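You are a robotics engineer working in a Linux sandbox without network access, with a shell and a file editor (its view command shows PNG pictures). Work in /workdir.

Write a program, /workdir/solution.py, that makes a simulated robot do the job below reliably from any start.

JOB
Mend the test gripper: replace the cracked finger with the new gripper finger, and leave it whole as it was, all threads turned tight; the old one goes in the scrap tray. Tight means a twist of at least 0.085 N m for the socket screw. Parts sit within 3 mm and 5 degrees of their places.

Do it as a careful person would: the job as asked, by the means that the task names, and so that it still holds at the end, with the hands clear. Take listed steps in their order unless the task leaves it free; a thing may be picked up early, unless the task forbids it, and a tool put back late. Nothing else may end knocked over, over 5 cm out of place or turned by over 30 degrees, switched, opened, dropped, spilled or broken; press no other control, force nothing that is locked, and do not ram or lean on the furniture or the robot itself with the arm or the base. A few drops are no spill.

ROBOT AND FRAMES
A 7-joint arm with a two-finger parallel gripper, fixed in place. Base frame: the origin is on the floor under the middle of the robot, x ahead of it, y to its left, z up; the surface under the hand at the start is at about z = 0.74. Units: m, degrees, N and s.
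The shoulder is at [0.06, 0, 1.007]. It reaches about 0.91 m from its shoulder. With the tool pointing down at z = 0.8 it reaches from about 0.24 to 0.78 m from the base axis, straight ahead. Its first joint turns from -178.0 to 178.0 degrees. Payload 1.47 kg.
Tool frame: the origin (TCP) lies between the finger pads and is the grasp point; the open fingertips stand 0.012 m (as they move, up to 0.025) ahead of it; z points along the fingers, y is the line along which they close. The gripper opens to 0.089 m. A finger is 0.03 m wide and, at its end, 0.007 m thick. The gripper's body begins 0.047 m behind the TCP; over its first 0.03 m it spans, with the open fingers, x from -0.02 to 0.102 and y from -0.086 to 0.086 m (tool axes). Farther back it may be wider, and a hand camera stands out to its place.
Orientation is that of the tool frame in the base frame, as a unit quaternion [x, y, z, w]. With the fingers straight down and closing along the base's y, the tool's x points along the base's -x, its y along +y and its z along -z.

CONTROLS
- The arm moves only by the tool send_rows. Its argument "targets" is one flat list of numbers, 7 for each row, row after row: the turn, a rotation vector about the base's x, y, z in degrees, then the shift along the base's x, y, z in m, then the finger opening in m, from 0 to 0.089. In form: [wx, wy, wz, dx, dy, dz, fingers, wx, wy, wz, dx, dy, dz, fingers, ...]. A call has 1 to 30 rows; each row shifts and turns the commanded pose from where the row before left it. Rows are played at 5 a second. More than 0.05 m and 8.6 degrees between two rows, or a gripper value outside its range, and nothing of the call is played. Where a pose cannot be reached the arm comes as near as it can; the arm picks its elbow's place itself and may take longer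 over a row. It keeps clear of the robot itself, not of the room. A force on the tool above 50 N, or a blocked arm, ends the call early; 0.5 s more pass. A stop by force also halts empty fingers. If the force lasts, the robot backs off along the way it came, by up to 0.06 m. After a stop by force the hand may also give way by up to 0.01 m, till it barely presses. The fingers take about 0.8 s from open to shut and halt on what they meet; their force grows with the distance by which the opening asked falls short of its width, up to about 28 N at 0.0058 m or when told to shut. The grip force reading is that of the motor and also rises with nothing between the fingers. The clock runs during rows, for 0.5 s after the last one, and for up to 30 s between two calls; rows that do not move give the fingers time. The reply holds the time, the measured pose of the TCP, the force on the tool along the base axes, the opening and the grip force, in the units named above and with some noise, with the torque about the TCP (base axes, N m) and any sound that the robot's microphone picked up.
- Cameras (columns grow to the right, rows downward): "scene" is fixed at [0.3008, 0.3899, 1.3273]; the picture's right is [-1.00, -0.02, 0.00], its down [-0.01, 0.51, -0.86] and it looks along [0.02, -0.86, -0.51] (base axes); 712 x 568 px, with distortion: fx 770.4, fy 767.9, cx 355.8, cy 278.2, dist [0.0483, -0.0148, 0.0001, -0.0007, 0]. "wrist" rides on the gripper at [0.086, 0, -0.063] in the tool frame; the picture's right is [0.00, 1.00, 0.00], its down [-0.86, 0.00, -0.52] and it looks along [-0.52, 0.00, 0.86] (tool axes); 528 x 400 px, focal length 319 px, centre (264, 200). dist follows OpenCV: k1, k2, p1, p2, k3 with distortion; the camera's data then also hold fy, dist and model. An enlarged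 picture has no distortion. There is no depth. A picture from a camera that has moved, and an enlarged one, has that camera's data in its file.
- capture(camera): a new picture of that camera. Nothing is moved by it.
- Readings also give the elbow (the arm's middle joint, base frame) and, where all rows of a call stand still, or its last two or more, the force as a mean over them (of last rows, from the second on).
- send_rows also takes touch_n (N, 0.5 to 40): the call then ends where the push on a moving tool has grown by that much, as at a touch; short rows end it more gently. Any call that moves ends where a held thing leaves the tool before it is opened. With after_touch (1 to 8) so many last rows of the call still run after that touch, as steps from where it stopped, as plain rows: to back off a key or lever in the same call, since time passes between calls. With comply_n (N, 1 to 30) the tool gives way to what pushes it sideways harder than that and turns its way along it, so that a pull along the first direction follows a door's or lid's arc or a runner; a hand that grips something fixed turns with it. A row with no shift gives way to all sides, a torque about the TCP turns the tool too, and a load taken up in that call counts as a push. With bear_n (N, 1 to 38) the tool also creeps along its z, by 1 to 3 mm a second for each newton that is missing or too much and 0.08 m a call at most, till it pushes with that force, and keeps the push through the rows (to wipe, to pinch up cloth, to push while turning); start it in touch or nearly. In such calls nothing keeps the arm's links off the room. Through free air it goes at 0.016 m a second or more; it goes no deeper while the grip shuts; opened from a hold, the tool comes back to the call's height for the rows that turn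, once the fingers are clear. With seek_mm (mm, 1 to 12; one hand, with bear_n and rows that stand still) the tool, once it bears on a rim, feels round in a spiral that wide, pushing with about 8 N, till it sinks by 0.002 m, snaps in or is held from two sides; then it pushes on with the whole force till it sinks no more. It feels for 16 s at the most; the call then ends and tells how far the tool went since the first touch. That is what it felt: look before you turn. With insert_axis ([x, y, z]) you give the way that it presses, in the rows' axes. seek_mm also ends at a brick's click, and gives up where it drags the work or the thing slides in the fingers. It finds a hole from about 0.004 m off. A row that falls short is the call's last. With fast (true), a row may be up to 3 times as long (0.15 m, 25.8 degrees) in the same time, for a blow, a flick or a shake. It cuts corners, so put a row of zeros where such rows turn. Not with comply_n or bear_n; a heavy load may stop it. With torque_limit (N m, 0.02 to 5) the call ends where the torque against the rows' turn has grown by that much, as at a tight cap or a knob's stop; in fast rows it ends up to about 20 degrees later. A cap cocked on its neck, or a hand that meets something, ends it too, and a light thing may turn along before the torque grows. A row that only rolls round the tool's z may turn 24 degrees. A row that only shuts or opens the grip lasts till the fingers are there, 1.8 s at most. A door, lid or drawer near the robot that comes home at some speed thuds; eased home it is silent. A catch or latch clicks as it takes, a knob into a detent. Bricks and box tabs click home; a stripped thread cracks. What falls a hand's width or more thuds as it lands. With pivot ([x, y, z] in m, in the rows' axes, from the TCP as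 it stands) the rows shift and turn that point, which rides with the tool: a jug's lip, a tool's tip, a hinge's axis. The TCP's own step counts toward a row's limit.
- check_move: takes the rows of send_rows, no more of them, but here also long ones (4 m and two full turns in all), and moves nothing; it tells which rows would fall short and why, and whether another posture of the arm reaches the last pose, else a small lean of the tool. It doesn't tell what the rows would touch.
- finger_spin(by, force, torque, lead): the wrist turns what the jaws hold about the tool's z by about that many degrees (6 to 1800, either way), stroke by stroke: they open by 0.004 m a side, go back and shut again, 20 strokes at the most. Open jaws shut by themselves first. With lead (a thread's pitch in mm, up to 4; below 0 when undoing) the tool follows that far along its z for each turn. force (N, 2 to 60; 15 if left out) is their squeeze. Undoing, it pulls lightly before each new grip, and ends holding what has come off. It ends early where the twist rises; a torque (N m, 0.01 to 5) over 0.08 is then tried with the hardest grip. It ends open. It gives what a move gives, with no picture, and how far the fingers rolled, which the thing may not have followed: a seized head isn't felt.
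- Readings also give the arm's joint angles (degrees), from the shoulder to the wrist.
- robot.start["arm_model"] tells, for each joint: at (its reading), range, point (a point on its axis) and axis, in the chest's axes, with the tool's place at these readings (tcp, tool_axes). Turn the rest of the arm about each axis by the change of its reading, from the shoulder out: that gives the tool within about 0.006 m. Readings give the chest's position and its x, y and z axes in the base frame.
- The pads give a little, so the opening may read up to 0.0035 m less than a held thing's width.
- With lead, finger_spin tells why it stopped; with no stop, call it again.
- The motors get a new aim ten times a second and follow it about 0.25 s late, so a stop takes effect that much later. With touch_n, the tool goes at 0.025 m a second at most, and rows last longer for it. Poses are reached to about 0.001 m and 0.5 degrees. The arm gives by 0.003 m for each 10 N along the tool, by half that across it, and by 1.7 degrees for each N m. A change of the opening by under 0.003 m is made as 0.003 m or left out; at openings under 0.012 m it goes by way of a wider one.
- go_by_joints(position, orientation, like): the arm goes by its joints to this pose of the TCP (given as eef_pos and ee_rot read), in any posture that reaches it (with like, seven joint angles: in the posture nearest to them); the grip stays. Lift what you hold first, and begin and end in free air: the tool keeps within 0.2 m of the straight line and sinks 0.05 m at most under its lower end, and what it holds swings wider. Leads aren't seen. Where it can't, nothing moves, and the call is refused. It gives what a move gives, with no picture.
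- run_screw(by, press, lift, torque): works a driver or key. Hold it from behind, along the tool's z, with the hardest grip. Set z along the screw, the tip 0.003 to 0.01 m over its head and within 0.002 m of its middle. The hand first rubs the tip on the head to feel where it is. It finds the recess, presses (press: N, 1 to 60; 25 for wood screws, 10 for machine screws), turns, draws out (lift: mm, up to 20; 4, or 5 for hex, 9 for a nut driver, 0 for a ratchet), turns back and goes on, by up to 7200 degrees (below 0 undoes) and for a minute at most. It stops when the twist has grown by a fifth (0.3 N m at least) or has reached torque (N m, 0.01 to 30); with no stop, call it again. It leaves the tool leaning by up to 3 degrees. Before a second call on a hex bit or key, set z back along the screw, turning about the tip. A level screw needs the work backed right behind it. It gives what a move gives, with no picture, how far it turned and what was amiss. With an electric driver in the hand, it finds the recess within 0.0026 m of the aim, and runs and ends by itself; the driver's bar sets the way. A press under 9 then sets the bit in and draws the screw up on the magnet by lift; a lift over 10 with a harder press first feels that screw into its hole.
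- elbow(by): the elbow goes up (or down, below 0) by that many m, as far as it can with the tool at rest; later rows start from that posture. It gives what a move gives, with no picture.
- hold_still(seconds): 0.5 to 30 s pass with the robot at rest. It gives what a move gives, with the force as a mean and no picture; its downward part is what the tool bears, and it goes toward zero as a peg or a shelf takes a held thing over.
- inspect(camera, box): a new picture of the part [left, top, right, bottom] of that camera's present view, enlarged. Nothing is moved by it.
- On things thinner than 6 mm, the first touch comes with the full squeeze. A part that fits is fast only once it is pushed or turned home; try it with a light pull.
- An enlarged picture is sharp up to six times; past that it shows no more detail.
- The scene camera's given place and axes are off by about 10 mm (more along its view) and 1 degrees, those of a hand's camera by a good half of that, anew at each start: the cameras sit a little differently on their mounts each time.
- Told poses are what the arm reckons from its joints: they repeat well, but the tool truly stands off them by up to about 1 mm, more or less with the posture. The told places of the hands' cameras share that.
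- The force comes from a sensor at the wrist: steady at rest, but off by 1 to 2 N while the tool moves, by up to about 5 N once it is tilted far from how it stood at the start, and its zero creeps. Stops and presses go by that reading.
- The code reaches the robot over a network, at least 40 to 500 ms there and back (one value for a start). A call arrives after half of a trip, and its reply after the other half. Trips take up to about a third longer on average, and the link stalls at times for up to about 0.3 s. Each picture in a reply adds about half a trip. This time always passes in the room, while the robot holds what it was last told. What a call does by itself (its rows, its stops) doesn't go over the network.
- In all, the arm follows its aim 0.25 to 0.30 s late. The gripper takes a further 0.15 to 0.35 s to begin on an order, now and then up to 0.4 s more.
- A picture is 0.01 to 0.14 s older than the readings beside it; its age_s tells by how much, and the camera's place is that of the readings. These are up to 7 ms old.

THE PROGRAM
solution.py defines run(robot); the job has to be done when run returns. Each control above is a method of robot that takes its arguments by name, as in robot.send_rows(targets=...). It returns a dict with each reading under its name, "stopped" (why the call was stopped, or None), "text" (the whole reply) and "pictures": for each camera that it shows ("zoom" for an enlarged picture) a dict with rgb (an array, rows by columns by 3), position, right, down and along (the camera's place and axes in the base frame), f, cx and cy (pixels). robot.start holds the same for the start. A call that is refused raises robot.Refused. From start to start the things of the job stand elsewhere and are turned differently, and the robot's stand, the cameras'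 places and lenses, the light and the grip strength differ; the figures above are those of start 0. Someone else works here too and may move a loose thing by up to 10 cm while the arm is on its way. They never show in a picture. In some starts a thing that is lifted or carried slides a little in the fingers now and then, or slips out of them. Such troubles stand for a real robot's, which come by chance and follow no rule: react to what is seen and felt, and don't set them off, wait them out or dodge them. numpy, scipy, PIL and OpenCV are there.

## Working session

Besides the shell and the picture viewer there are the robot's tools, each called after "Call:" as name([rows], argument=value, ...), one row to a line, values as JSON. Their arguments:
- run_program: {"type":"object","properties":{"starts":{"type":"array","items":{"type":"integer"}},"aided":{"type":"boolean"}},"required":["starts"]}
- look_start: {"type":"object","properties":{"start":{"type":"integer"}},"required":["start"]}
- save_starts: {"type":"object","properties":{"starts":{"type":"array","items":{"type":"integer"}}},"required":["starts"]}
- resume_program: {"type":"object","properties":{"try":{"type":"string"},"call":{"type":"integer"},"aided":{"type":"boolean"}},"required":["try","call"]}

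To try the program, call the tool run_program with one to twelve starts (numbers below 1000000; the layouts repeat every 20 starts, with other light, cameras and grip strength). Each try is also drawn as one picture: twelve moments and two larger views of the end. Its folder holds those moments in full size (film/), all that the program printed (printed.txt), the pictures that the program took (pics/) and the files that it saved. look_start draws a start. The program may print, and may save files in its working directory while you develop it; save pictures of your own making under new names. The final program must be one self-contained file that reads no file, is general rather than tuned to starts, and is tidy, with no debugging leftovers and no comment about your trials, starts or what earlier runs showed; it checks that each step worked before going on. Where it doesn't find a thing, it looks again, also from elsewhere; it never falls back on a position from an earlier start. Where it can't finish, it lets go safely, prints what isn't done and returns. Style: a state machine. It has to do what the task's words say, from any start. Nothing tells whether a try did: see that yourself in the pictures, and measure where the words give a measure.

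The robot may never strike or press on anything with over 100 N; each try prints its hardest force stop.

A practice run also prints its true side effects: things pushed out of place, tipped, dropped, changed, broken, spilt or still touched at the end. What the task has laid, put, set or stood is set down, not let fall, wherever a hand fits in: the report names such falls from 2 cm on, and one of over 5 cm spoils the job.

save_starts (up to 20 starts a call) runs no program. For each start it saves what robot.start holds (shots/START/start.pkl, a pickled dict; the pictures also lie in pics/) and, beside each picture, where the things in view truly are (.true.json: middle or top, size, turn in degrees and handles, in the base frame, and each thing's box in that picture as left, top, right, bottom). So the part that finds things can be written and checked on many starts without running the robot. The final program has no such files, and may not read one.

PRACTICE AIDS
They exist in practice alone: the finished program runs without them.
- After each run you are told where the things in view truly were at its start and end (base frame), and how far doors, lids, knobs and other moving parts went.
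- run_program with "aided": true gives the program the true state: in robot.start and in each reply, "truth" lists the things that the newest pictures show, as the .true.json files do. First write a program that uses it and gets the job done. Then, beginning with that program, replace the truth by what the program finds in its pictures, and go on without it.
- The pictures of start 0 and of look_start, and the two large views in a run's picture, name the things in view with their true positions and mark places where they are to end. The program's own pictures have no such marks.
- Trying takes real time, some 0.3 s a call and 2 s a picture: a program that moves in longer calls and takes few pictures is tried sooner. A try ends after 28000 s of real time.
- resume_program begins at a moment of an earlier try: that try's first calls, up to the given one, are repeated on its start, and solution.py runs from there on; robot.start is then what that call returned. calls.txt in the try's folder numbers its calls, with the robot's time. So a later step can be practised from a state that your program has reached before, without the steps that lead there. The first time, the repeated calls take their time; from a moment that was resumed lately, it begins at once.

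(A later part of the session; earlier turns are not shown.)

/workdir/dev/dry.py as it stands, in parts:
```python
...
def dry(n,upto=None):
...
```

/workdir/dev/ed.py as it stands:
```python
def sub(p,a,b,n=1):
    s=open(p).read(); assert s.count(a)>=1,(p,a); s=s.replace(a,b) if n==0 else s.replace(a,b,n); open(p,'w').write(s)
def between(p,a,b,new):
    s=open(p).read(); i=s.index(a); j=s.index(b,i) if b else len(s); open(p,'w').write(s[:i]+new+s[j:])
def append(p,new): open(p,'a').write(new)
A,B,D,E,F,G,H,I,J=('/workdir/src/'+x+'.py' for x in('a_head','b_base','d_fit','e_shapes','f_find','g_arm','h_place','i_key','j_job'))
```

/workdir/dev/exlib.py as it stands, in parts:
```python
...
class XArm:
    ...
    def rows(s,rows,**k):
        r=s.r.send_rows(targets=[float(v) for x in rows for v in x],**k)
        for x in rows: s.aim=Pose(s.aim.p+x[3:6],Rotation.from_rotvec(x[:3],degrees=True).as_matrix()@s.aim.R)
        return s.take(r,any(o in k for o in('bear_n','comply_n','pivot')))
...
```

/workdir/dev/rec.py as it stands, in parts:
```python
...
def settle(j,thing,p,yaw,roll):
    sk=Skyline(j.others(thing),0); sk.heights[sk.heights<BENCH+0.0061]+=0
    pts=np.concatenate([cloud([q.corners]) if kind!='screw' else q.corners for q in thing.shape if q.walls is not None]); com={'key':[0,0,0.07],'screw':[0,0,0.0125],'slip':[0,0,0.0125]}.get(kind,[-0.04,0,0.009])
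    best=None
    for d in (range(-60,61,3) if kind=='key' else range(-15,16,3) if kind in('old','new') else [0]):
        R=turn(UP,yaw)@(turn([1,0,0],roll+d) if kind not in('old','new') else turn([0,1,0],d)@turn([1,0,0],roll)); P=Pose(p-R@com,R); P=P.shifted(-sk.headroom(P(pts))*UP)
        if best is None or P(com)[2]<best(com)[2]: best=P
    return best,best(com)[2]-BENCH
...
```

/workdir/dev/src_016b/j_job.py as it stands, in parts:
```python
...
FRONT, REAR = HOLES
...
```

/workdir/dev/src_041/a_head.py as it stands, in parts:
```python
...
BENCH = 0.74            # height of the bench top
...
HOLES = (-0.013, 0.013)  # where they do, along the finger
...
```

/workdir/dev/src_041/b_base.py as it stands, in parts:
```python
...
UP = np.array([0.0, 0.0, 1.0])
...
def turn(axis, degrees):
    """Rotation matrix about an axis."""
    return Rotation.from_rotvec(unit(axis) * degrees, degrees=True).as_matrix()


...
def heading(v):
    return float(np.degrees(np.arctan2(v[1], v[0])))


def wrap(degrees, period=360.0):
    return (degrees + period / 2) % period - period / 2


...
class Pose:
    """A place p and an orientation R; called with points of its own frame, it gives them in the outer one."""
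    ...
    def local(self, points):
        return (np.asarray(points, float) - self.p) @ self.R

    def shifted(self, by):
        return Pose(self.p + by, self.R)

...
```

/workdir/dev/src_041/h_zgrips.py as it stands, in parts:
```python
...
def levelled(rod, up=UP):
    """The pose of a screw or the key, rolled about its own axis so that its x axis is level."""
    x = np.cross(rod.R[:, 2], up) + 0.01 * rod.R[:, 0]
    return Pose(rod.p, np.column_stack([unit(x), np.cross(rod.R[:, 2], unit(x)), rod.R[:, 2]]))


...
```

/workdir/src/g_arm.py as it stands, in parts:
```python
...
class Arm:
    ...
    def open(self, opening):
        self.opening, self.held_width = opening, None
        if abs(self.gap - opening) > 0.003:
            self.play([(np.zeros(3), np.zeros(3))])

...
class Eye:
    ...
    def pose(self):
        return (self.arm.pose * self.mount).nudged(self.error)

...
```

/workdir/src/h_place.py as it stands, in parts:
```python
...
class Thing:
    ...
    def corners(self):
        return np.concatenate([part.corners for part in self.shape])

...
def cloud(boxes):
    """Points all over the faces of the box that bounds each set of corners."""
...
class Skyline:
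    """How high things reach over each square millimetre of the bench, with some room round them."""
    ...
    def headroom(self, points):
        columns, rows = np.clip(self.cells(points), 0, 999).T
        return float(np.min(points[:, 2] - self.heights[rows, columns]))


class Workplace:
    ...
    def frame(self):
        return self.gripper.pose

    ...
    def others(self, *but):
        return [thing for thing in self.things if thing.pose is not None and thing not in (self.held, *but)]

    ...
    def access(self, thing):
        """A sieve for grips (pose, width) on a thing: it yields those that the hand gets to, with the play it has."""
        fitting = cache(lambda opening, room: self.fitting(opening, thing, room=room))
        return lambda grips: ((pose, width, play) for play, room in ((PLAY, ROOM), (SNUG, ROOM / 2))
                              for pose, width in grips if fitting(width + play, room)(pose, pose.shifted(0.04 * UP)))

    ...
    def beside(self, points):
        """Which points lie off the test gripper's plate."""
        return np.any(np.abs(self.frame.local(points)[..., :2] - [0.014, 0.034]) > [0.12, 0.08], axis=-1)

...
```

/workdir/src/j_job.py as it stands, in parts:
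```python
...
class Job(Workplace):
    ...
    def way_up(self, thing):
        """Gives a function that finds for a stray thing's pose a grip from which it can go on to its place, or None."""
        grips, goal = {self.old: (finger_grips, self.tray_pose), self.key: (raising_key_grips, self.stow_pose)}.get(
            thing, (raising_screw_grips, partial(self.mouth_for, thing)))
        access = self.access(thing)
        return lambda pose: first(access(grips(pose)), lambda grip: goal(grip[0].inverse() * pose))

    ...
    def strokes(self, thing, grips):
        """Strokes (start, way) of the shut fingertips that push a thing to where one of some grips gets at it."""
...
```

View /workdir/dev/m.png

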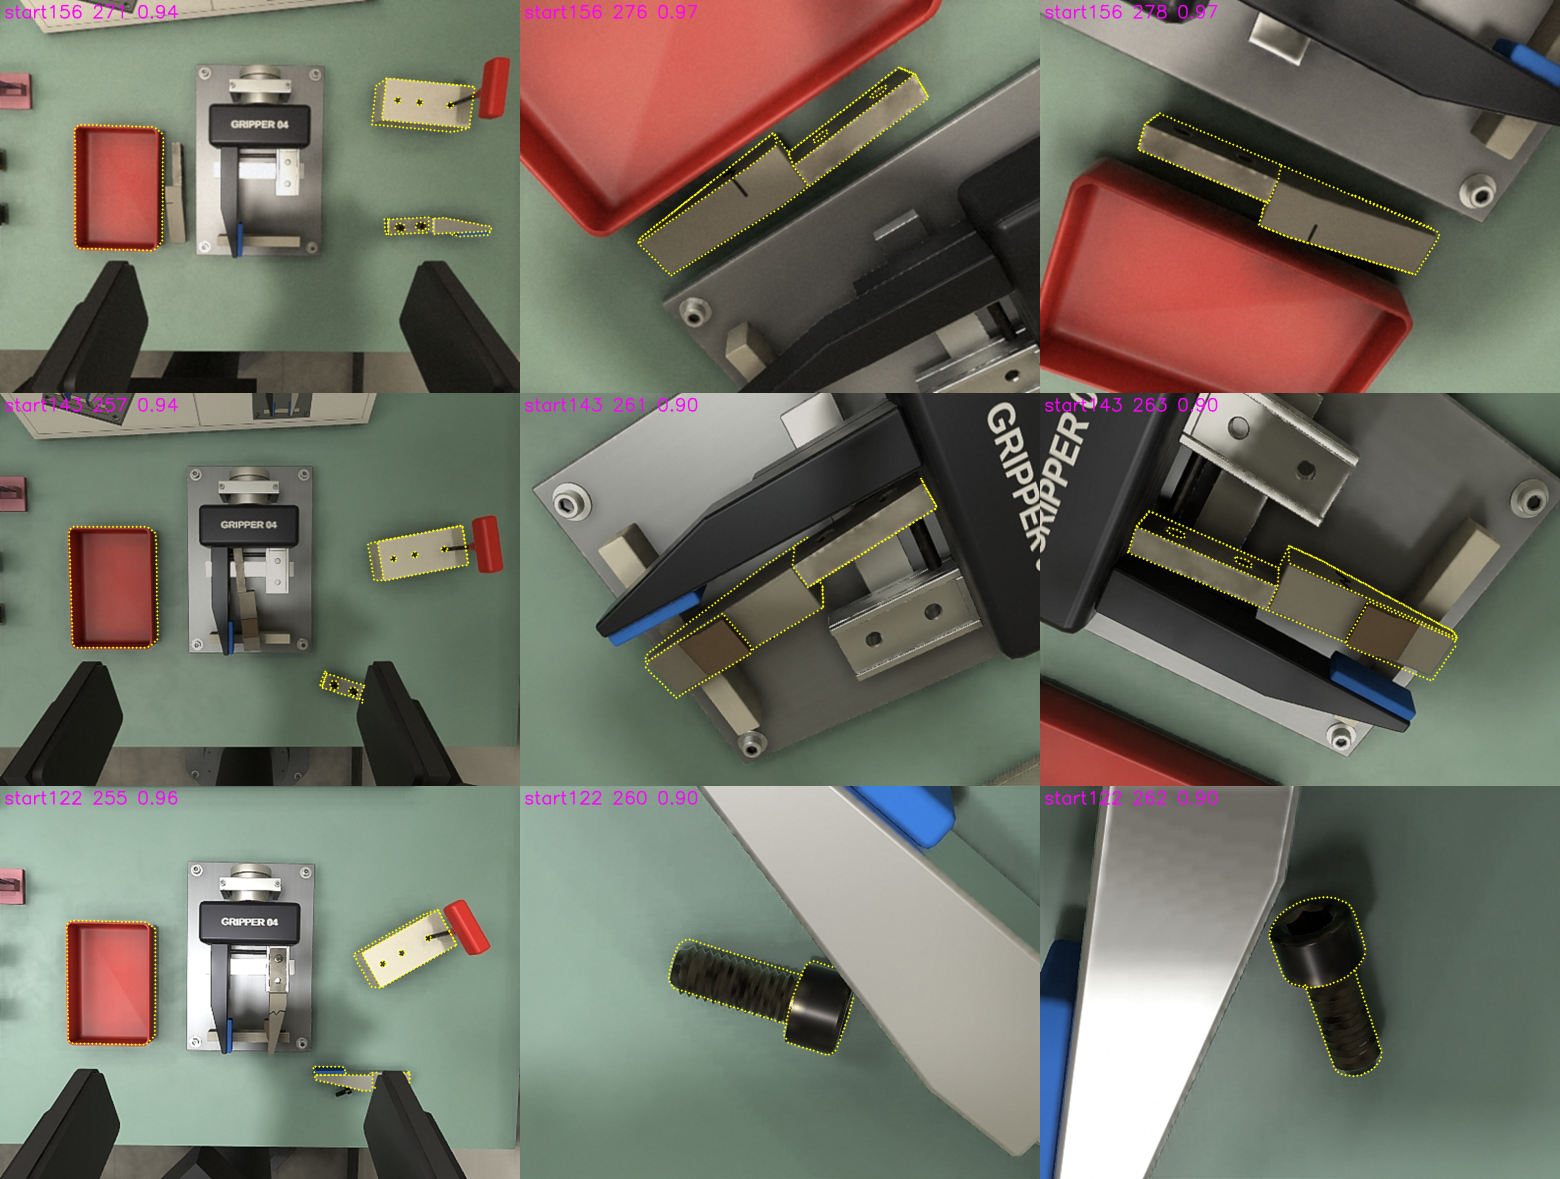

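```bash
cd /workdir; cat dev/rec.py; cat dev/dry.py; cat dev/drops.py | head -30; grep -h -A12 "Dropped" runs/0[1-4]*/notes.txt | grep -m80 "locate the \(cracked\|new\)" | cut -c1-150
```

```text
# recovery planning coverage: rec.py kind count layouts...   kind = slip|screw|key|old|new
src=open('/workdir/dev/dry.py').read().rsplit('for n in',1)[0]; exec(src)
import copy,io,contextlib
from multiprocessing import Pool
kind,count=sys.argv[1],int(sys.argv[2]); FRONT,REAR=HOLES
Bot.hold_still=lambda s,seconds: s.reply()
def settle(j,thing,p,yaw,roll):
    sk=Skyline(j.others(thing),0); sk.heights[sk.heights<BENCH+0.0061]+=0
    pts=np.concatenate([cloud([q.corners]) if kind!='screw' else q.corners for q in thing.shape if q.walls is not None]); com={'key':[0,0,0.07],'screw':[0,0,0.0125],'slip':[0,0,0.0125]}.get(kind,[-0.04,0,0.009])
    best=None
    for d in (range(-60,61,3) if kind=='key' else range(-15,16,3) if kind in('old','new') else [0]):
        R=turn(UP,yaw)@(turn([1,0,0],roll+d) if kind not in('old','new') else turn([0,1,0],d)@turn([1,0,0],roll)); P=Pose(p-R@com,R); P=P.shifted(-sk.headroom(P(pts))*UP)
        if best is None or P(com)[2]<best(com)[2]: best=P
    return best,best(com)[2]-BENCH
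def one(n):
    rnd=np.random.default_rng(n); out=[]
    with contextlib.redirect_stdout(io.StringIO()): j,bot=dry(n,{'key':'take_screw','screw':'take_screw','slip':'take_screw','old':'take_old','new':'take_new'}[kind])
    thing={'key':j.key,'screw':j.screws[FRONT],'slip':j.screws[FRONT],'old':j.old,'new':j.new}[kind]
    saved=[(t,t.pose,t.place,t.shape) for t in j.things]; P0=bot.P
    for i in range(count):
        for t,pose,place,shape in saved: t.pose,t.place,t.shape=pose,place,shape
        j.held=j.arm.held_width=None; bot.P=P0; j.arm.note(bot.reply()); bot.bad=[]
        if kind in('screw','slip') and i%2: thing=j.screws[REAR]; j.screws[FRONT].place='new finger'; j.screws[FRONT].pose=None; j.new.shape=finger_shape('blue',[FRONT])
        elif kind in('screw','slip'): thing=j.screws[FRONT]
        goal={'key':j.block.pose.p,'old':j.tray.pose.p}.get(kind,j.new.pose.p)
        while True:
            p=j.frame.p+rnd.uniform(0,1)*(goal-j.frame.p)+rnd.normal(0,float(__import__('os').environ.get('SIG',0.035)),3)*[1,1,0]
            if __import__('os').environ.get('NEAR'): p=j.frame(*rnd.normal([-0.01,0.02],0.06),0)
            roll={'key':[90],'screw':[82,82,82,180],'slip':[82]}.get(kind,[0,0,90,-90,180]); pose,h=settle(j,thing,p,rnd.uniform(-180,180),rnd.choice(roll))
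            if h<{'screw':0.016,'key':0.06}.get(kind,0.03) and j.frame.local(pose(thing.corners))[:,0].min()>-0.23 and j.frame.local(pose(thing.corners))[:,1].min()>-0.325: break
        if kind=='slip':
            bot.P=Pose(p+0.08*UP,tool_down(j.frame.yaw)); bot.gap=bot.width=j.arm.opening=0.0001; j.arm.note(bot.reply()); thing.place='slipped'; thing.fell_at=p
        else: thing.pose,thing.place=pose,'unknown'
        seq=[]; state=j.plan; where=np.round(j.frame.local(pose((thing.corners.min(0)+thing.corners.max(0))/2))*1000).astype(int).tolist(); t0=time.time()
        try:
            while state.__name__ in('plan','check_thing','fetch_stray','stow_key','insert_screw','scrap_old','turn_new','empty_hand','fetch_new') and len(seq)<12:
                bot.tag=state.__name__
                try: state=state()
                except Trouble as e:
                    if 'could not get at' not in str(e) or thing.place!='unknown': raise
                    c=thing.pose(thing.corners); top=c[c[:,2]>c[:,2].max()-0.0015].mean(0); d=(thing.fell_at-top)*[1,1,0]
                    thing.pose=thing.pose.shifted(d+0.012*unit(d)); thing.fell_at=None; seq.append('push'); state=j.plan; continue
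                if bot.tag=='empty_hand':
                    pose=thing.pose=thing.lying(bot.P.p*[1,1,0]+BENCH*UP+bot.P.R[:,0]*rnd.normal(0,0.008),bot.P.yaw+rnd.choice([90,-90])+rnd.normal(0,10),82); where=np.round(j.frame.local(pose.p)*1000).astype(int).tolist()
                if bot.tag not in('plan','check_thing'): seq.append(bot.tag[:5])
            res='ok' if len(seq)<12 else 'loop'
        except Trouble as e: res=f'{bot.tag} {e} '+str([f.name+str(f.lineno) for f in traceback.extract_tb(e.__traceback__)][1:-1])
        if __import__("os").environ.get("V"): print(n,where,np.round(pose.R[2],1),seq,res,f"{time.time()-t0:.0f}s",flush=True)
        out.append((res,len(seq),len(bot.bad),f"{n} {where} y{wrap(pose.yaw-j.frame.yaw):.0f} up{np.round(pose.R[2],1).tolist()} {seq} {res} {bot.bad[:1]} nbad {len(bot.bad)} {time.time()-t0:.0f}s",time.time()-t0))
    return out
with Pool(2) as pool: R=sum(pool.map(one,list(map(int,sys.argv[3:])) or range(20),1),[])
print(kind,Counter(r[0] for r in R),Counter(r[1] for r in R if r[0]=='ok'),'bad',sum(r[2]>0 for r in R),'tmax %.0f'%max(r[4] for r in R))
for r in [r for r in R if r[0]!='ok' or r[2] or r[4]>30][:int(__import__('os').environ.get('N',14))]: print(r[3][:260])
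# kinematic dry run: vision and touch are stubbed; checks the flow, reach and clearances for all layouts
exec(open('/workdir/dev/off.py').read())
import traceback
def truth(s):
    T={}
    for f in glob.glob(f'/workdir/shots/{s}/pics/*.true.json'):
        for t in json.load(open(f))['things']: T.setdefault(t['name'],[]).append(t)
    return T
KEYS={1:None,4:(0.1476,-0.1394,-89.7),6:(0.05,-0.16,-80),9:(0.1,-0.17,-90),10:(0.05,-0.16,-90),12:(0.05,-0.16,-90),16:(0.084,-0.163,-94),19:(0.1,-0.16,-90)}
LEAF={1:(.296,-.054,12),15:(.325,.079,-8),17:(.302,.01,5),19:(.322,.015,4),2:(.327,.04,0),6:(.245,.017,-1),4:(.341,.083,1),5:(.262,-.061,2),9:(.257,-.067,-14),3:(.273,.101,3),7:(.277,.124,-8),8:(.303,-.034,0),10:(.239,-.063,-11),12:(.296,.074,15),14:(.277,.084,0),0:(.247,.119,4),11:(.26,0,0),13:(.26,0,0),16:(.26,0,0),18:(.26,0,0)}
class Bot:
    class Refused(Exception): pass
    def __init__(s,n):
        s.start=pickle.load(open(f'/workdir/shots/{n}/start.pkl','rb')); s.P=Pose(s.start['eef_pos'],Rotation.from_quat(s.start['ee_rot']).as_matrix()); s.gap=0.089; s.t=0; s.bad=[]; s.free=True; s.tq=0
    def reply(s,stop=None):
        q=s.job.arm.posture(s.P) if not s.free else None
        w=q[6] if q is not None else wrap(s.job.arm.bearing(s.P.p)-s.P.yaw)
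        return {'eef_pos':s.P.p,'ee_rot':Rotation.from_matrix(s.P.R).as_quat(),'ft_force':[0,0,0],'wrist_torque':[0,0,s.tq],'finger_gap':s.gap,'joint angles':[0]*6+[w],'stopped':stop,'elbow':np.array([0.06,0,1.3]),'text':''}
    def go_by_joints(s,position,orientation,like): s.P=Pose(position,Rotation.from_quat(orientation).as_matrix()); s.free=False; return s.reply()
    def elbow(s,by): return s.reply()
    def capture(s,camera): return {'pictures':s.start['pictures']}
    def send_rows(s,targets,pivot=None,**k):
        rows=np.reshape(targets,(-1,7)); assert 1<=len(rows)<=30; s.t+=len(rows)*0.2+1.1; j=s.job; stop=None; s.tq=0
        piv=s.P.p+pivot if pivot else None
        for r in rows:
            roll=np.linalg.norm(np.cross(r[:3],s.P.R[:,2]))<0.1 and not r[3:6].any()
            assert np.linalg.norm(r[:3])<=(24.01 if roll else 8.6) and np.linalg.norm(r[3:6])<=0.05,r
            R=Rotation.from_rotvec(r[:3],degrees=True).as_matrix(); s.P=Pose((s.P.p if piv is None else piv+R@(s.P.p-piv))+r[3:6],R@s.P.R)
            if not s.free and not roll:
                q=j.arm.posture(s.P)
                if q is None or q[5]<5 or abs(q[6])>176: s.bad.append((s.tag,np.round(j.frame.local(s.P.p),3).tolist() if j.frame else 0,None if q is None else np.round(q[4:]).tolist(),'yaw',round(wrap(s.P.yaw-j.arm.bearing(s.P.p))),'z',np.round(s.P.R[:,2]@turn(UP,j.arm.bearing(s.P.p)),2).tolist(),'r',round(np.hypot(*(s.P.p-j.arm.shoulder)[:2]),3),'w',round(np.linalg.norm(s.P(0,0,-WRIST_BACK)-j.arm.shoulder),3),len(s.bad)))
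        s.gap=rows[-1,6] or s.width
        if 'bear_n' in k and pivot: s.P=s.P.shifted(UP*(s.drv.top[2]-SOCKET-j.held_pose().p[2]+j.arm.pose.p[2]-s.P.p[2]))
        if k.get('torque_limit')==0.12 and not pivot and s.drv.turned>1700: stop='asked'; s.tq=0.25
        return s.reply(stop)
def dry(n,upto=None):
    T=truth(n); F=true_fixture(T); bot=Bot(n); j=bot.job=Job(bot); j.gripper.pose=j.leaflet.pose=F
    t=T['gripper finger'][0]; P=Pose.flat([*t['centre'][:2],BENCH],t['yaw']+90); NF=Pose(P(0.037,-0.003,0),P.R)
    if 'hex key' in T: k=T['hex key'][0]; B=Pose.flat([*k['centre'][:2],BENCH],k['yaw']); B=Pose(B(-KEY_HOLE,0,0),B.R)
    else: B=F*Pose.flat([*KEYS[n][:2],0],KEYS[n][2])
    G=globals()
    def search(views,marks,around,*a):
        m=marks[0][0]
        if marks is GRIPPER_MARKS: return F,1
        if m=='red' and len(views)==1: return Pose.flat(around,j.key.pose.yaw),1
        return {'blue':NF,'cream':B,'red':F*Pose.flat([-0.021,0.204,0],0)}[m],1
    G['search']=search
    def fit(views,parts,place,count,*a):
        return place(np.zeros(count)),1
    G['fit_shape']=fit; G['fit_best']=lambda v,p,pl,*a:fit(v,p,pl[len(pl)//2] if len(pl)!=27 else pl[10],*a); G['fit_mount']=lambda v,g:(np.zeros(6),g,0)
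    j.fit_screw=lambda x,*a: j.screw_seat(x).shifted(FREE*(j.screws[x].place in('free','started'))*UP)
    class V: pass
    def look(at=None,width=None): v=V(); v.screens=[]; v.pose=j.eye.pose; return v
    j.eye.look=look
    grasp=j.grasp
    def g(thing,width):
        bot.width=width; grasp(thing,width)
    j.grasp=g
    def leaf(views):
        c,y=LEAF[n][:2],LEAF[n][2]; L=Pose.flat([*c,0],y); pts=L(np.array([[-0.0965,v,0] for v in np.arange(-0.21,0.211,0.005)]))
        fr=[min([0.22]+[p[0] for p in pts if abs(p[1]-v)<0.04]) for v in np.linspace(-0.27,0.27,10)]
        j.leaflet.shape=leaflet_shape(np.maximum(fr,max(0.16,F.local(B.p)[0]+0.06)))
    j.see_leaflet=leaf
    j.see_held_key=j.see_key_lean=lambda:None
    def gauge(yaw):
        j.travel(j.tool_for(Pose.flat(j.frame(-0.04,-0.068,0.068),yaw))); j.travel(j.tool_for(Pose.flat(j.frame(0,0,0.06),yaw)))
    j.gauge_key=gauge
    def locate(thing):
        j.spread(OPEN)
        for side in sorted((1,-1),key=lambda side:side*j.arm.wrist): j.face(thing.pose(thing.fall.middle),side)
    j.locate=locate
    class D(Driver0):
        def __init__(s,*a): super().__init__(*a); bot.drv=s
    G['Driver']=D; seq=[]
    state=j.find_gripper
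    try:
        while state:
            if state.__name__==upto: return j,bot
            bot.tag=state.__name__; state=state()
            if bot.tag!='plan': seq.append(bot.tag)
            if bot.tag=='take_key': seq.append(f"<{np.degrees(np.arcsin(j.hold.R[0,2])):.0f},{wrap(j.arm.pose.yaw-F.yaw):.0f}>")
            if bot.tag=='turn_new': seq.append(f"<{np.round(F.local(j.new.pose.p),2)[:2]},{wrap(j.new.pose.yaw-F.yaw):.0f}>")
            if len(seq)>60: break
    except Trouble as e: seq.append(f'!! {bot.tag} {e}')
    except Exception: print(traceback.format_exc()[-600:])
    print(n,f't{bot.t:.0f}',' '.join(x for x in seq if x[0] in '<!' or x in('finish','turn_new','give_up')),j.left_to_do(),len(bot.bad),bot.bad[:3])
Driver0=Driver
for n in map(int,sys.argv[1:]) if sys.argv[1:] else range(20): dry(n)
# where dropped things went
exec(open('/workdir/dev/off.py').read())
for run in sorted(glob.glob(f'/workdir/runs/{sys.argv[1]}*')):
    L=[json.loads(l) for l in open(run+'/log.jsonl')]
    m=pickle.load(open(run+'/meta.pkl','rb')); fr=[l['frame'] for l in m['looks'] if l['frame']]
    if not fr: continue
    F=Pose(*fr[-1])
    for i,e in enumerate(L):
        r=e['reply']
        if 'left the tool' in r.get('text',''):
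            print(run[-12:],e['n'],e['tag'],'tcp',np.round(F.local(r['eef_pos'])*1000),r['text'][:0])
            seen={}
            for e2 in L[i+1:i+25]:
                for t in e2['reply'].get('truth',[]) or []:
                    if t['name'] in('socket screw','hex key','gripper finger'): seen[(t['name'],tuple(np.round(F.local(t['centre'])*200)))]=(e2['n'],t['name'],np.round(F.local(t['centre'])*1000).tolist(),t.get('tilt'),round(wrap(t['yaw']-F.yaw)))
            for v in seen.values(): print('    ',v)
[49 t90]    locate the new finger mid [-152.3, -148.8, 9.6] true [-152.6, -148.1, 10.0] tilt 0 up [0.0, -0.0, 1.0] y-51.8 q0.94
[262 t438]    locate the new finger mid [-73.5, -120.5, 6.8] true [-73.3, -120.6, 10.0] tilt 0 up [0.0, -0.02, 1.0] y-97.4 q0.93
[53 t90]    locate the new finger mid [-86.6, -168.7, 9.4] true [-86.7, -168.3, 10.0] tilt 0 up [0.0, 0.02, 1.0] y-65.3 q0.93
[70 t118]    locate the new finger mid [-110.3, -199.8, 9.1] true [-111.0, -199.2, 10.0] tilt 0 up [0.0, 0.01, 1.0] y0.5 q0.95
[88 t154]    locate the new finger mid [-99.0, -207.8, 9.0] true [-99.0, -207.1, 10.0] tilt 0 up [0.0, 0.01, 1.0] y48.2 q0.97
[105 t185]    locate the new finger mid [-112.3, -170.4, 8.6] true [-112.9, -170.2, 10.0] tilt 0 up [-0.0, -0.0, 1.0] y-149.6 q0.88
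[402 t931]    locate the cracked finger mid [-18.7, 192.6, 16.8] true [-18.8, 193.8, 17.0] tilt 90 up [0.25, 0.97, 0.0] y-4.3 q0.90
[278 t478]    locate the cracked finger mid [-37.1, 2.6, 37.5] true [-37.5, 3.6, 38.0] tilt 0 up [-0.0, -0.01, 1.0] y-0.2 q0.94
[295 t506]    locate the cracked finger mid [-17.8, 204.8, 13.7] true [-17.9, 205.7, 14.0] tilt 0 up [-0.0, -0.01, 1.0] y-0.1 q0.94
[52 t93]    locate the new finger mid [-99.7, -148.9, 9.1] true [-99.7, -149.4, 10.0] tilt 0 up [0.0, 0.0, 1.0] y-48.5 q0.92
[284 t506]    locate the cracked finger mid [-37.5, 2.3, 37.1] true [-37.9, 3.1, 38.0] tilt 0 up [0.0, -0.01, 1.0] y0.2 q0.92
[301 t535]    locate the cracked finger mid [-20.1, 204.9, 13.6] true [-20.0, 206.0, 14.0] tilt 0 up [-0.0, -0.01, 1.0] y-0.8 q0.91
[294 t494]    locate the new finger mid [-139.5, -169.6, 9.3] true [-139.4, -169.8, 10.0] tilt 0 up [0.02, 0.0, 1.0] y-119.3 q0.90
[300 t517]    locate the cracked finger mid [-37.0, 2.5, 37.3] true [-37.6, 2.8, 38.0] tilt 0 up [-0.0, -0.01, 1.0] y-0.1 q0.91
[321 t548]    locate the cracked finger mid [-17.4, 205.5, 13.1] true [-17.4, 205.6, 14.0] tilt 0 up [0.0, -0.01, 1.0] y-0.3 q0.97
[322 t627]    locate the new finger mid [-51.6, -176.1, 7.9] true [-52.7, -174.2, 10.0] tilt 0 up [-0.01, 0.01, 1.0] y89.2 q0.86
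[51 t98]    locate the new finger mid [-109.8, -126.5, 9.3] true [-110.2, -125.9, 10.0] tilt 0 up [0.01, -0.0, 1.0] y158.4 q0.95
[69 t132]    locate the new finger mid [-139.7, -112.5, 8.9] true [-139.2, -112.4, 10.0] tilt 0 up [0.01, -0.02, 1.0] y-90.2 q0.93
[53 t90]    locate the new finger mid [-86.3, -182.0, 9.6] true [-86.4, -180.9, 10.0] tilt 0 up [0.0, -0.01, 1.0] y-43.8 q0.92
[71 t124]    locate the new finger mid [-78.2, -230.0, 9.6] true [-78.7, -229.7, 10.0] tilt 0 up [0.02, 0.01, 1.0] y-179.9 q0.88
[261 t436]    locate the cracked finger mid [-38.0, 2.5, 37.2] up [0.0, -0.0, 1.0] y-0.0 q0.93
[278 t467]    locate the cracked finger mid [-19.2, 202.8, 13.6] up [0.0, 0.0, 1.0] y-0.5 q0.96
[302 t508]    locate the new finger mid [-91.2, -120.5, 7.2] up [0.0, 0.01, 1.0] y-11.4 q0.88
[303 t519]    locate the new finger mid [-138.9, -111.4, 7.7] up [0.06, -0.01, 1.0] y-87.5 q0.71
[322 t649]    locate the new finger mid [-108.4, -164.6, 11.8] up [-0.01, 0.98, -0.19] y62.6 q0.82
[53 t93]    locate the new finger mid [-80.6, -156.1, 8.6] up [0.02, -0.01, 1.0] y-88.5 q0.92
[73 t129]    locate the new finger mid [-108.4, -200.7, 9.7] up [0.0, -0.01, 1.0] y-179.7 q0.89
[57 t96]    locate the new finger mid [-78.0, -163.7, 9.1] up [0.0, -0.01, 1.0] y-78.8 q0.92
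[74 t129]    locate the new finger mid [-107.7, -230.3, 9.5] up [0.02, 0.0, 1.0] y179.9 q0.87
[76 t130]    locate the new finger mid [-103.0, -173.5, 9.1] up [0.01, 0.0, 1.0] y-120.0 q0.96
[97 t164]    locate the new finger mid [-110.3, -199.1, 9.2] up [0.0, -0.01, 1.0] y-179.7 q0.92
[271 t534]    locate the cracked finger mid [-38.3, -13.4, 28.4] up [0.1, 0.22, -0.97] y10.0 q0.91
[190 t1347]    locate the new finger mid [-101.1, -113.1, 11.6] up [0.25, 0.93, -0.28] y76.2 q0.75
[207 t1411]    locate the new finger mid [-105.3, -113.1, 12.5] up [0.24, 0.97, 0.01] y113.8 q0.91
[291 t488]    locate the new finger mid [-83.6, -130.1, 6.4] up [0.01, 0.0, 1.0] y36.6 q0.91
[312 t529]    locate the cracked finger mid [-8.9, 173.5, 15.0] up [-0.06, -1.0, -0.0] y-2.5 q0.97
[343 t597]    locate the new finger mid [-37.5, 2.4, 37.4] up [0.0, 0.02, 1.0] y-0.1 q0.94
[304 t561]    locate the cracked finger mid [-39.0, 3.8, 38.1] up [0.01, -0.07, 1.0] y-1.0 q0.95
[321 t592]    locate the cracked finger mid [-17.6, 205.5, 13.6] up [0.0, -0.0, 1.0] y-0.2 q0.95
[263 t437]    locate the cracked finger mid [-33.6, 36.9, 32.2] up [0.05, 1.0, -0.02] y5.7 q0.90
[350 t612]    locate the new finger mid [-131.5, -157.4, 7.4] up [0.01, -0.02, 1.0] y-111.5 q0.90
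[278 t550]    locate the cracked finger mid [-26.2, 137.7, 11.3] up [-0.06, -1.0, 0.01] y2.3 q0.97
```

```bash
cd /workdir; python3 - <<'E'
import glob,re,collections
C=collections.Counter(); n=0; slippery=0; rows=[]
for d in sorted(glob.glob('runs/0[2-4]*')):
    k=int(d[5:8])
    if k in (26,27,28,31,32,33,34,35,37,38): continue
    try: L=open(d+'/notes.txt').read().split('\n')
    except: continue
    n+=1; st=None; dr=0
    for i,l in enumerate(L):
        m=re.match(r'\[\d+ t\d+\] ([A-Z_]+)$',l)
        if m: st=m[1]
        if 'Dropped' in l:
            C[st]+=1; dr+=1
            loc=next((x for x in L[i:] if ' locate the' in x),'')
            if st in('INSERT_SCREW','SCRAP_OLD','FIT_NEW','TAKE_SCREW','TAKE_OLD','TAKE_NEW'): rows.append((st,d[5:],re.sub(r'true \[.*?\] tilt \d+ ','',loc.split('locate the')[-1])[:90]))
    slippery+=dr>0
print(n,slippery,C)
for r in sorted(rows): print(*r)
E
```

```text
156 42 Counter({'INSERT_SCREW': 14, 'SCRAP_OLD': 7, 'UNDO': 6, 'TURN_NEW': 6, 'FIT_NEW': 6, 'TIGHTEN': 6, 'FETCH_STRAY': 5, 'TAKE_OLD': 4, 'STOW_KEY': 3, 'TAKE_KEY': 2, 'TAKE_NEW': 1})
FIT_NEW 023_start76  new finger mid [-51.6, -176.1, 7.9] up [-0.01, 0.01, 1.0] y89.2 q0.86
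FIT_NEW 030_start107  new finger mid [-91.2, -120.5, 7.2] up [0.0, 0.01, 1.0] y-11.4 q0.88
FIT_NEW 030_start122  new finger mid [-138.9, -111.4, 7.7] up [0.06, -0.01, 1.0] y-87.5 q0.71
FIT_NEW 036_start115  new finger mid [-108.4, -164.6, 11.8] up [-0.01, 0.98, -0.19] y62.6 q0.82
FIT_NEW 039_start134  new finger mid [-83.6, -130.1, 6.4] up [0.01, 0.0, 1.0] y36.6 q0.91
FIT_NEW 042_start155  new finger mid [-131.5, -157.4, 7.4] up [0.01, -0.02, 1.0] y-111.5 q0.90
INSERT_SCREW 020_start26  rear screw mid [-181.0, 10.0, 2.7] up [-0.0, 0.98, 0.19] y-77.0 q0.85
INSERT_SCREW 021_start46  rear screw mid [-171.4, 23.3, 3.5] up [0.0, 0.99, 0.16] y169.0 q0.85
INSERT_SCREW 021_start5  rear screw mid [-171.7, 7.7, 4.4] up [0.2, 0.93, 0.32] y-166.3 q0.86
INSERT_SCREW 023_start76  front screw mid [-173.0, 116.7, 3.3] up [-0.14, 0.97, 0.21] y2.4 q0.92
INSERT_SCREW 029_start96  rear screw mid [19.4, -37.9, 19.0] up [-0.01, 0.03, -1.0] y-5.4 q0.86
INSERT_SCREW 029_start98  front screw mid [-168.2, 122.4, 4.1] up [-0.29, 0.9, 0.32] y-17.2 q0.86
INSERT_SCREW 030_start103  front screw mid [-84.0, -50.1, 5.0] up [-0.13, 0.98, 0.17] y-79.0 q0.83
INSERT_SCREW 036_start5  front screw mid [-165.0, 24.0, 2.8] up [-0.05, 0.96, 0.29] y156.4 q0.88
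INSERT_SCREW 041_start144  front screw mid [-170.1, 0.8, 3.7] up [-0.14, 0.97, 0.21] y12.3 q0.91
INSERT_SCREW 041_start155  rear screw mid [-171.8, -6.0, 10.5] up [-0.0, 0.01, -1.0] y-161.0 q0.72
INSERT_SCREW 041_start156  rear screw mid [-203.7, 61.3, 2.8] up [-0.02, 0.96, 0.27] y-117.7 q0.89
INSERT_SCREW 042_start103  rear screw mid [-170.6, 45.1, 4.3] up [0.01, 0.99, 0.16] y168.0 q0.90
INSERT_SCREW 042_start122  front screw mid [-159.9, -88.8, 4.0] up [-0.15, 0.97, 0.2] y24.8 q0.90
INSERT_SCREW 042_start155  front screw mid [-156.0, -46.2, 3.5] up [-0.05, 0.98, 0.21] y-150.9 q0.86
SCRAP_OLD 020_start45  cracked finger mid [-18.7, 192.6, 16.8] up [0.25, 0.97, 0.0] y-4.3 q0.90
SCRAP_OLD 020_start45  cracked finger mid [-52.9, -1.9, 20.0] up [0.23, 0.97, 0.0] y58.3 q0.89
SCRAP_OLD 030_start107  cracked finger mid [-38.0, 2.5, 37.2] up [0.0, -0.0, 1.0] y-0.0 q0.93
SCRAP_OLD 036_start97  cracked finger mid [-38.3, -13.4, 28.4] up [0.1, 0.22, -0.97] y10.0 q0.91
SCRAP_OLD 040_start144  cracked finger mid [-8.9, 173.5, 15.0] up [-0.06, -1.0, -0.0] y-2.5 q0.97
SCRAP_OLD 042_start143  cracked finger mid [-33.6, 36.9, 32.2] up [0.05, 1.0, -0.02] y5.7 q0.90
SCRAP_OLD 042_start156  cracked finger mid [-26.2, 137.7, 11.3] up [-0.06, -1.0, 0.01] y2.3 q0.97
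TAKE_NEW 023_start55  new finger mid [-139.5, -169.6, 9.3] up [0.02, 0.0, 1.0] y-119.3 q0.90
TAKE_OLD 022_start45  cracked finger mid [-37.1, 2.6, 37.5] up [-0.0, -0.01, 1.0] y-0.2 q0.94
TAKE_OLD 022_start5  cracked finger mid [-37.5, 2.3, 37.1] up [0.0, -0.01, 1.0] y0.2 q0.92
TAKE_OLD 023_start65  cracked finger mid [-37.0, 2.5, 37.3] up [-0.0, -0.01, 1.0] y-0.1 q0.91
TAKE_OLD 041_start144  cracked finger mid [-39.0, 3.8, 38.1] up [0.01, -0.07, 1.0] y-1.0 q0.95
```

```bash
cd /workdir; export OMP_NUM_THREADS=1; python3 - <<'E'
exec(open('/workdir/dev/ed.py').read())
R='/workdir/dev/rec.py'
sub(R,"""            if h<{'screw'""","""            if kind=='screw' and __import__('os').environ.get('TIGHT') and Skyline(j.others(thing),0.005).headroom(pose(thing.corners))>-0.003: continue
            if h<{'screw'""")
sub(R,"pose,h=settle(j,thing,p,rnd.uniform(-180,180),rnd.choice(roll))","pose,h=settle(j,thing,p,j.frame.yaw+rnd.normal(0,20) if kind=='old' else rnd.uniform(-180,180),rnd.choice(roll))")
sub(R,"'screw':0.016,'key':0.06}.get(kind,0.03)","'screw':0.016,'key':0.06,'old':0.045}.get(kind,0.03)")
sub(R,"if 'could not get at' not in str(e)","if 'pushed into' not in str(e)")
E
(time SIG=0.015 N=30 timeout 550 python3 dev/rec.py old 25 3 16) 2>&1 | cut -c1-200 | tail -36
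```

```text
real	9m10.012s
user	0m0.299s
sys	0m0.062s
```

```bash
cd /workdir; export OMP_NUM_THREADS=1; pkill -f rec.py; cat > dev/cov.py <<'E'
# grip coverage only: cov.py kind count layouts...
src=open('/workdir/dev/dry.py').read().rsplit('for n in',1)[0]; exec(src)
import io,contextlib,os
from multiprocessing import Pool
kind,count=sys.argv[1],int(sys.argv[2]); FRONT,REAR=HOLES
def body(thing):
    if kind=='screw': return thing.corners
    out=[]
    for q in thing.shape:
        if q.walls is not None:
            c=cloud([q.corners]); c=np.r_[c[(c@q.walls[:,:3].T+q.walls[:,3]).max(1)<1e-4],q.corners]; out.append(c)
    return np.concatenate(out)
def settle(sk,pts,p,yaw,roll):
    com={'screw':[0,0,0.0125]}.get(kind,[-0.04,0,0.009]); best=None
    for d in (range(-21,22,3) if kind!='screw' else [0]):
        R=turn(UP,yaw)@turn([0,1,0],d)@turn([1,0,0],roll); P=Pose(p-R@com,R); P=P.shifted(-sk.headroom(P(pts))*UP)
        if best is None or P(com)[2]<best(com)[2]: best=P
    return best,best(com)[2]-BENCH
def one(n):
    rnd=np.random.default_rng(n); out=[]
    with contextlib.redirect_stdout(io.StringIO()): j,bot=dry(n,{'screw':'take_screw','old':'take_old','new':'take_new'}[kind])
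    thing={'screw':j.screws[FRONT],'old':j.old,'new':j.new}[kind]; pts=body(thing)
    sk=Skyline(j.others(thing),0); near=Skyline(j.others(thing),0.005); access=j.access(thing); way_up=j.way_up(thing)
    for i in range(count):
        goal={'old':j.tray.pose.p}.get(kind,j.new.pose.p)
        while True:
            p=j.frame.p+rnd.uniform(0,1)*(goal-j.frame.p)+rnd.normal(0,0.015 if kind=='old' else 0.04,3)*[1,1,0]-(0.037*j.frame.R[:,0] if kind=='old' else 0)
            roll={'screw':[82]}.get(kind,[0,90,-90,180]); pose,h=settle(sk,pts,p,j.frame.yaw+rnd.normal(0,20) if kind=='old' else rnd.uniform(-180,180),rnd.choice(roll))
            if kind=='screw' and (near.headroom(pose(thing.corners))>-0.003 or not(h<0.0052 or 0.009<h<0.0105 and not j.beside(pose(thing.corners)).any())): continue
            if h<0.045: break
        t0=time.time(); thing.pose=pose=levelled(pose) if kind=='screw' else pose
        grips=(moving_screw_grips if kind=='screw' else finger_grips)(pose)
        g=next(access(grips),None); res='grip%.0f/%.0f'%(g[1]*1000,g[2]*1000) if g else 'none'
        if kind=='old' and g and way_up(pose): res+=' direct'
        if not g and next(j.strokes(thing,grips),None): res='push'
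        out.append((res,f"{n} {np.round(j.frame.local(pose((thing.corners.min(0)+thing.corners.max(0))/2))*1000).astype(int).tolist()} y{wrap(heading(pose.R[:,2 if kind=='screw' else 0])-j.frame.yaw):.0f} up{np.round(pose.R[2],1).tolist()} {res} {time.time()-t0:.0f}s",time.time()-t0))
    return out
with Pool(2) as pool: R=sum(pool.map(one,list(map(int,sys.argv[3:])),1),[])
print(kind,Counter(r[0] for r in R),'tmax %.0f'%max(r[2] for r in R))
for r in [r for r in R if r[0]=='none'][:int(os.environ.get('N',14))]: print(r[1])
E
(time timeout 500 python3 dev/cov.py old 30 3 16) 2>&1 | cut -c1-200 | tail -22
```

```text
old Counter({'grip20/15 direct': 29, 'grip20/15': 14, 'none': 8, 'push': 6, 'grip20/7 direct': 2, 'grip20/7': 1}) tmax 0
3 [-53, 97, 38] y-16 up[0.3, 0.0, -1.0] none 0s
3 [-52, 45, 30] y-0 up[-0.1, 1.0, 0.0] none 0s
16 [-27, 134, 10] y2 up[0.0, 0.0, -1.0] none 0s
16 [-19, 104, 16] y2 up[0.0, 0.0, -1.0] none 0s
16 [-60, 132, 13] y-15 up[0.2, 1.0, 0.0] none 0s
16 [-41, 138, 23] y-10 up[-0.2, 1.0, 0.0] none 0s
16 [-34, 23, 28] y16 up[-0.2, 0.0, -1.0] none 0s
16 [-53, 100, 35] y-12 up[0.2, 0.0, -1.0] none 0s

real	0m6.664s
user	0m11.634s
sys	0m0.185s
```

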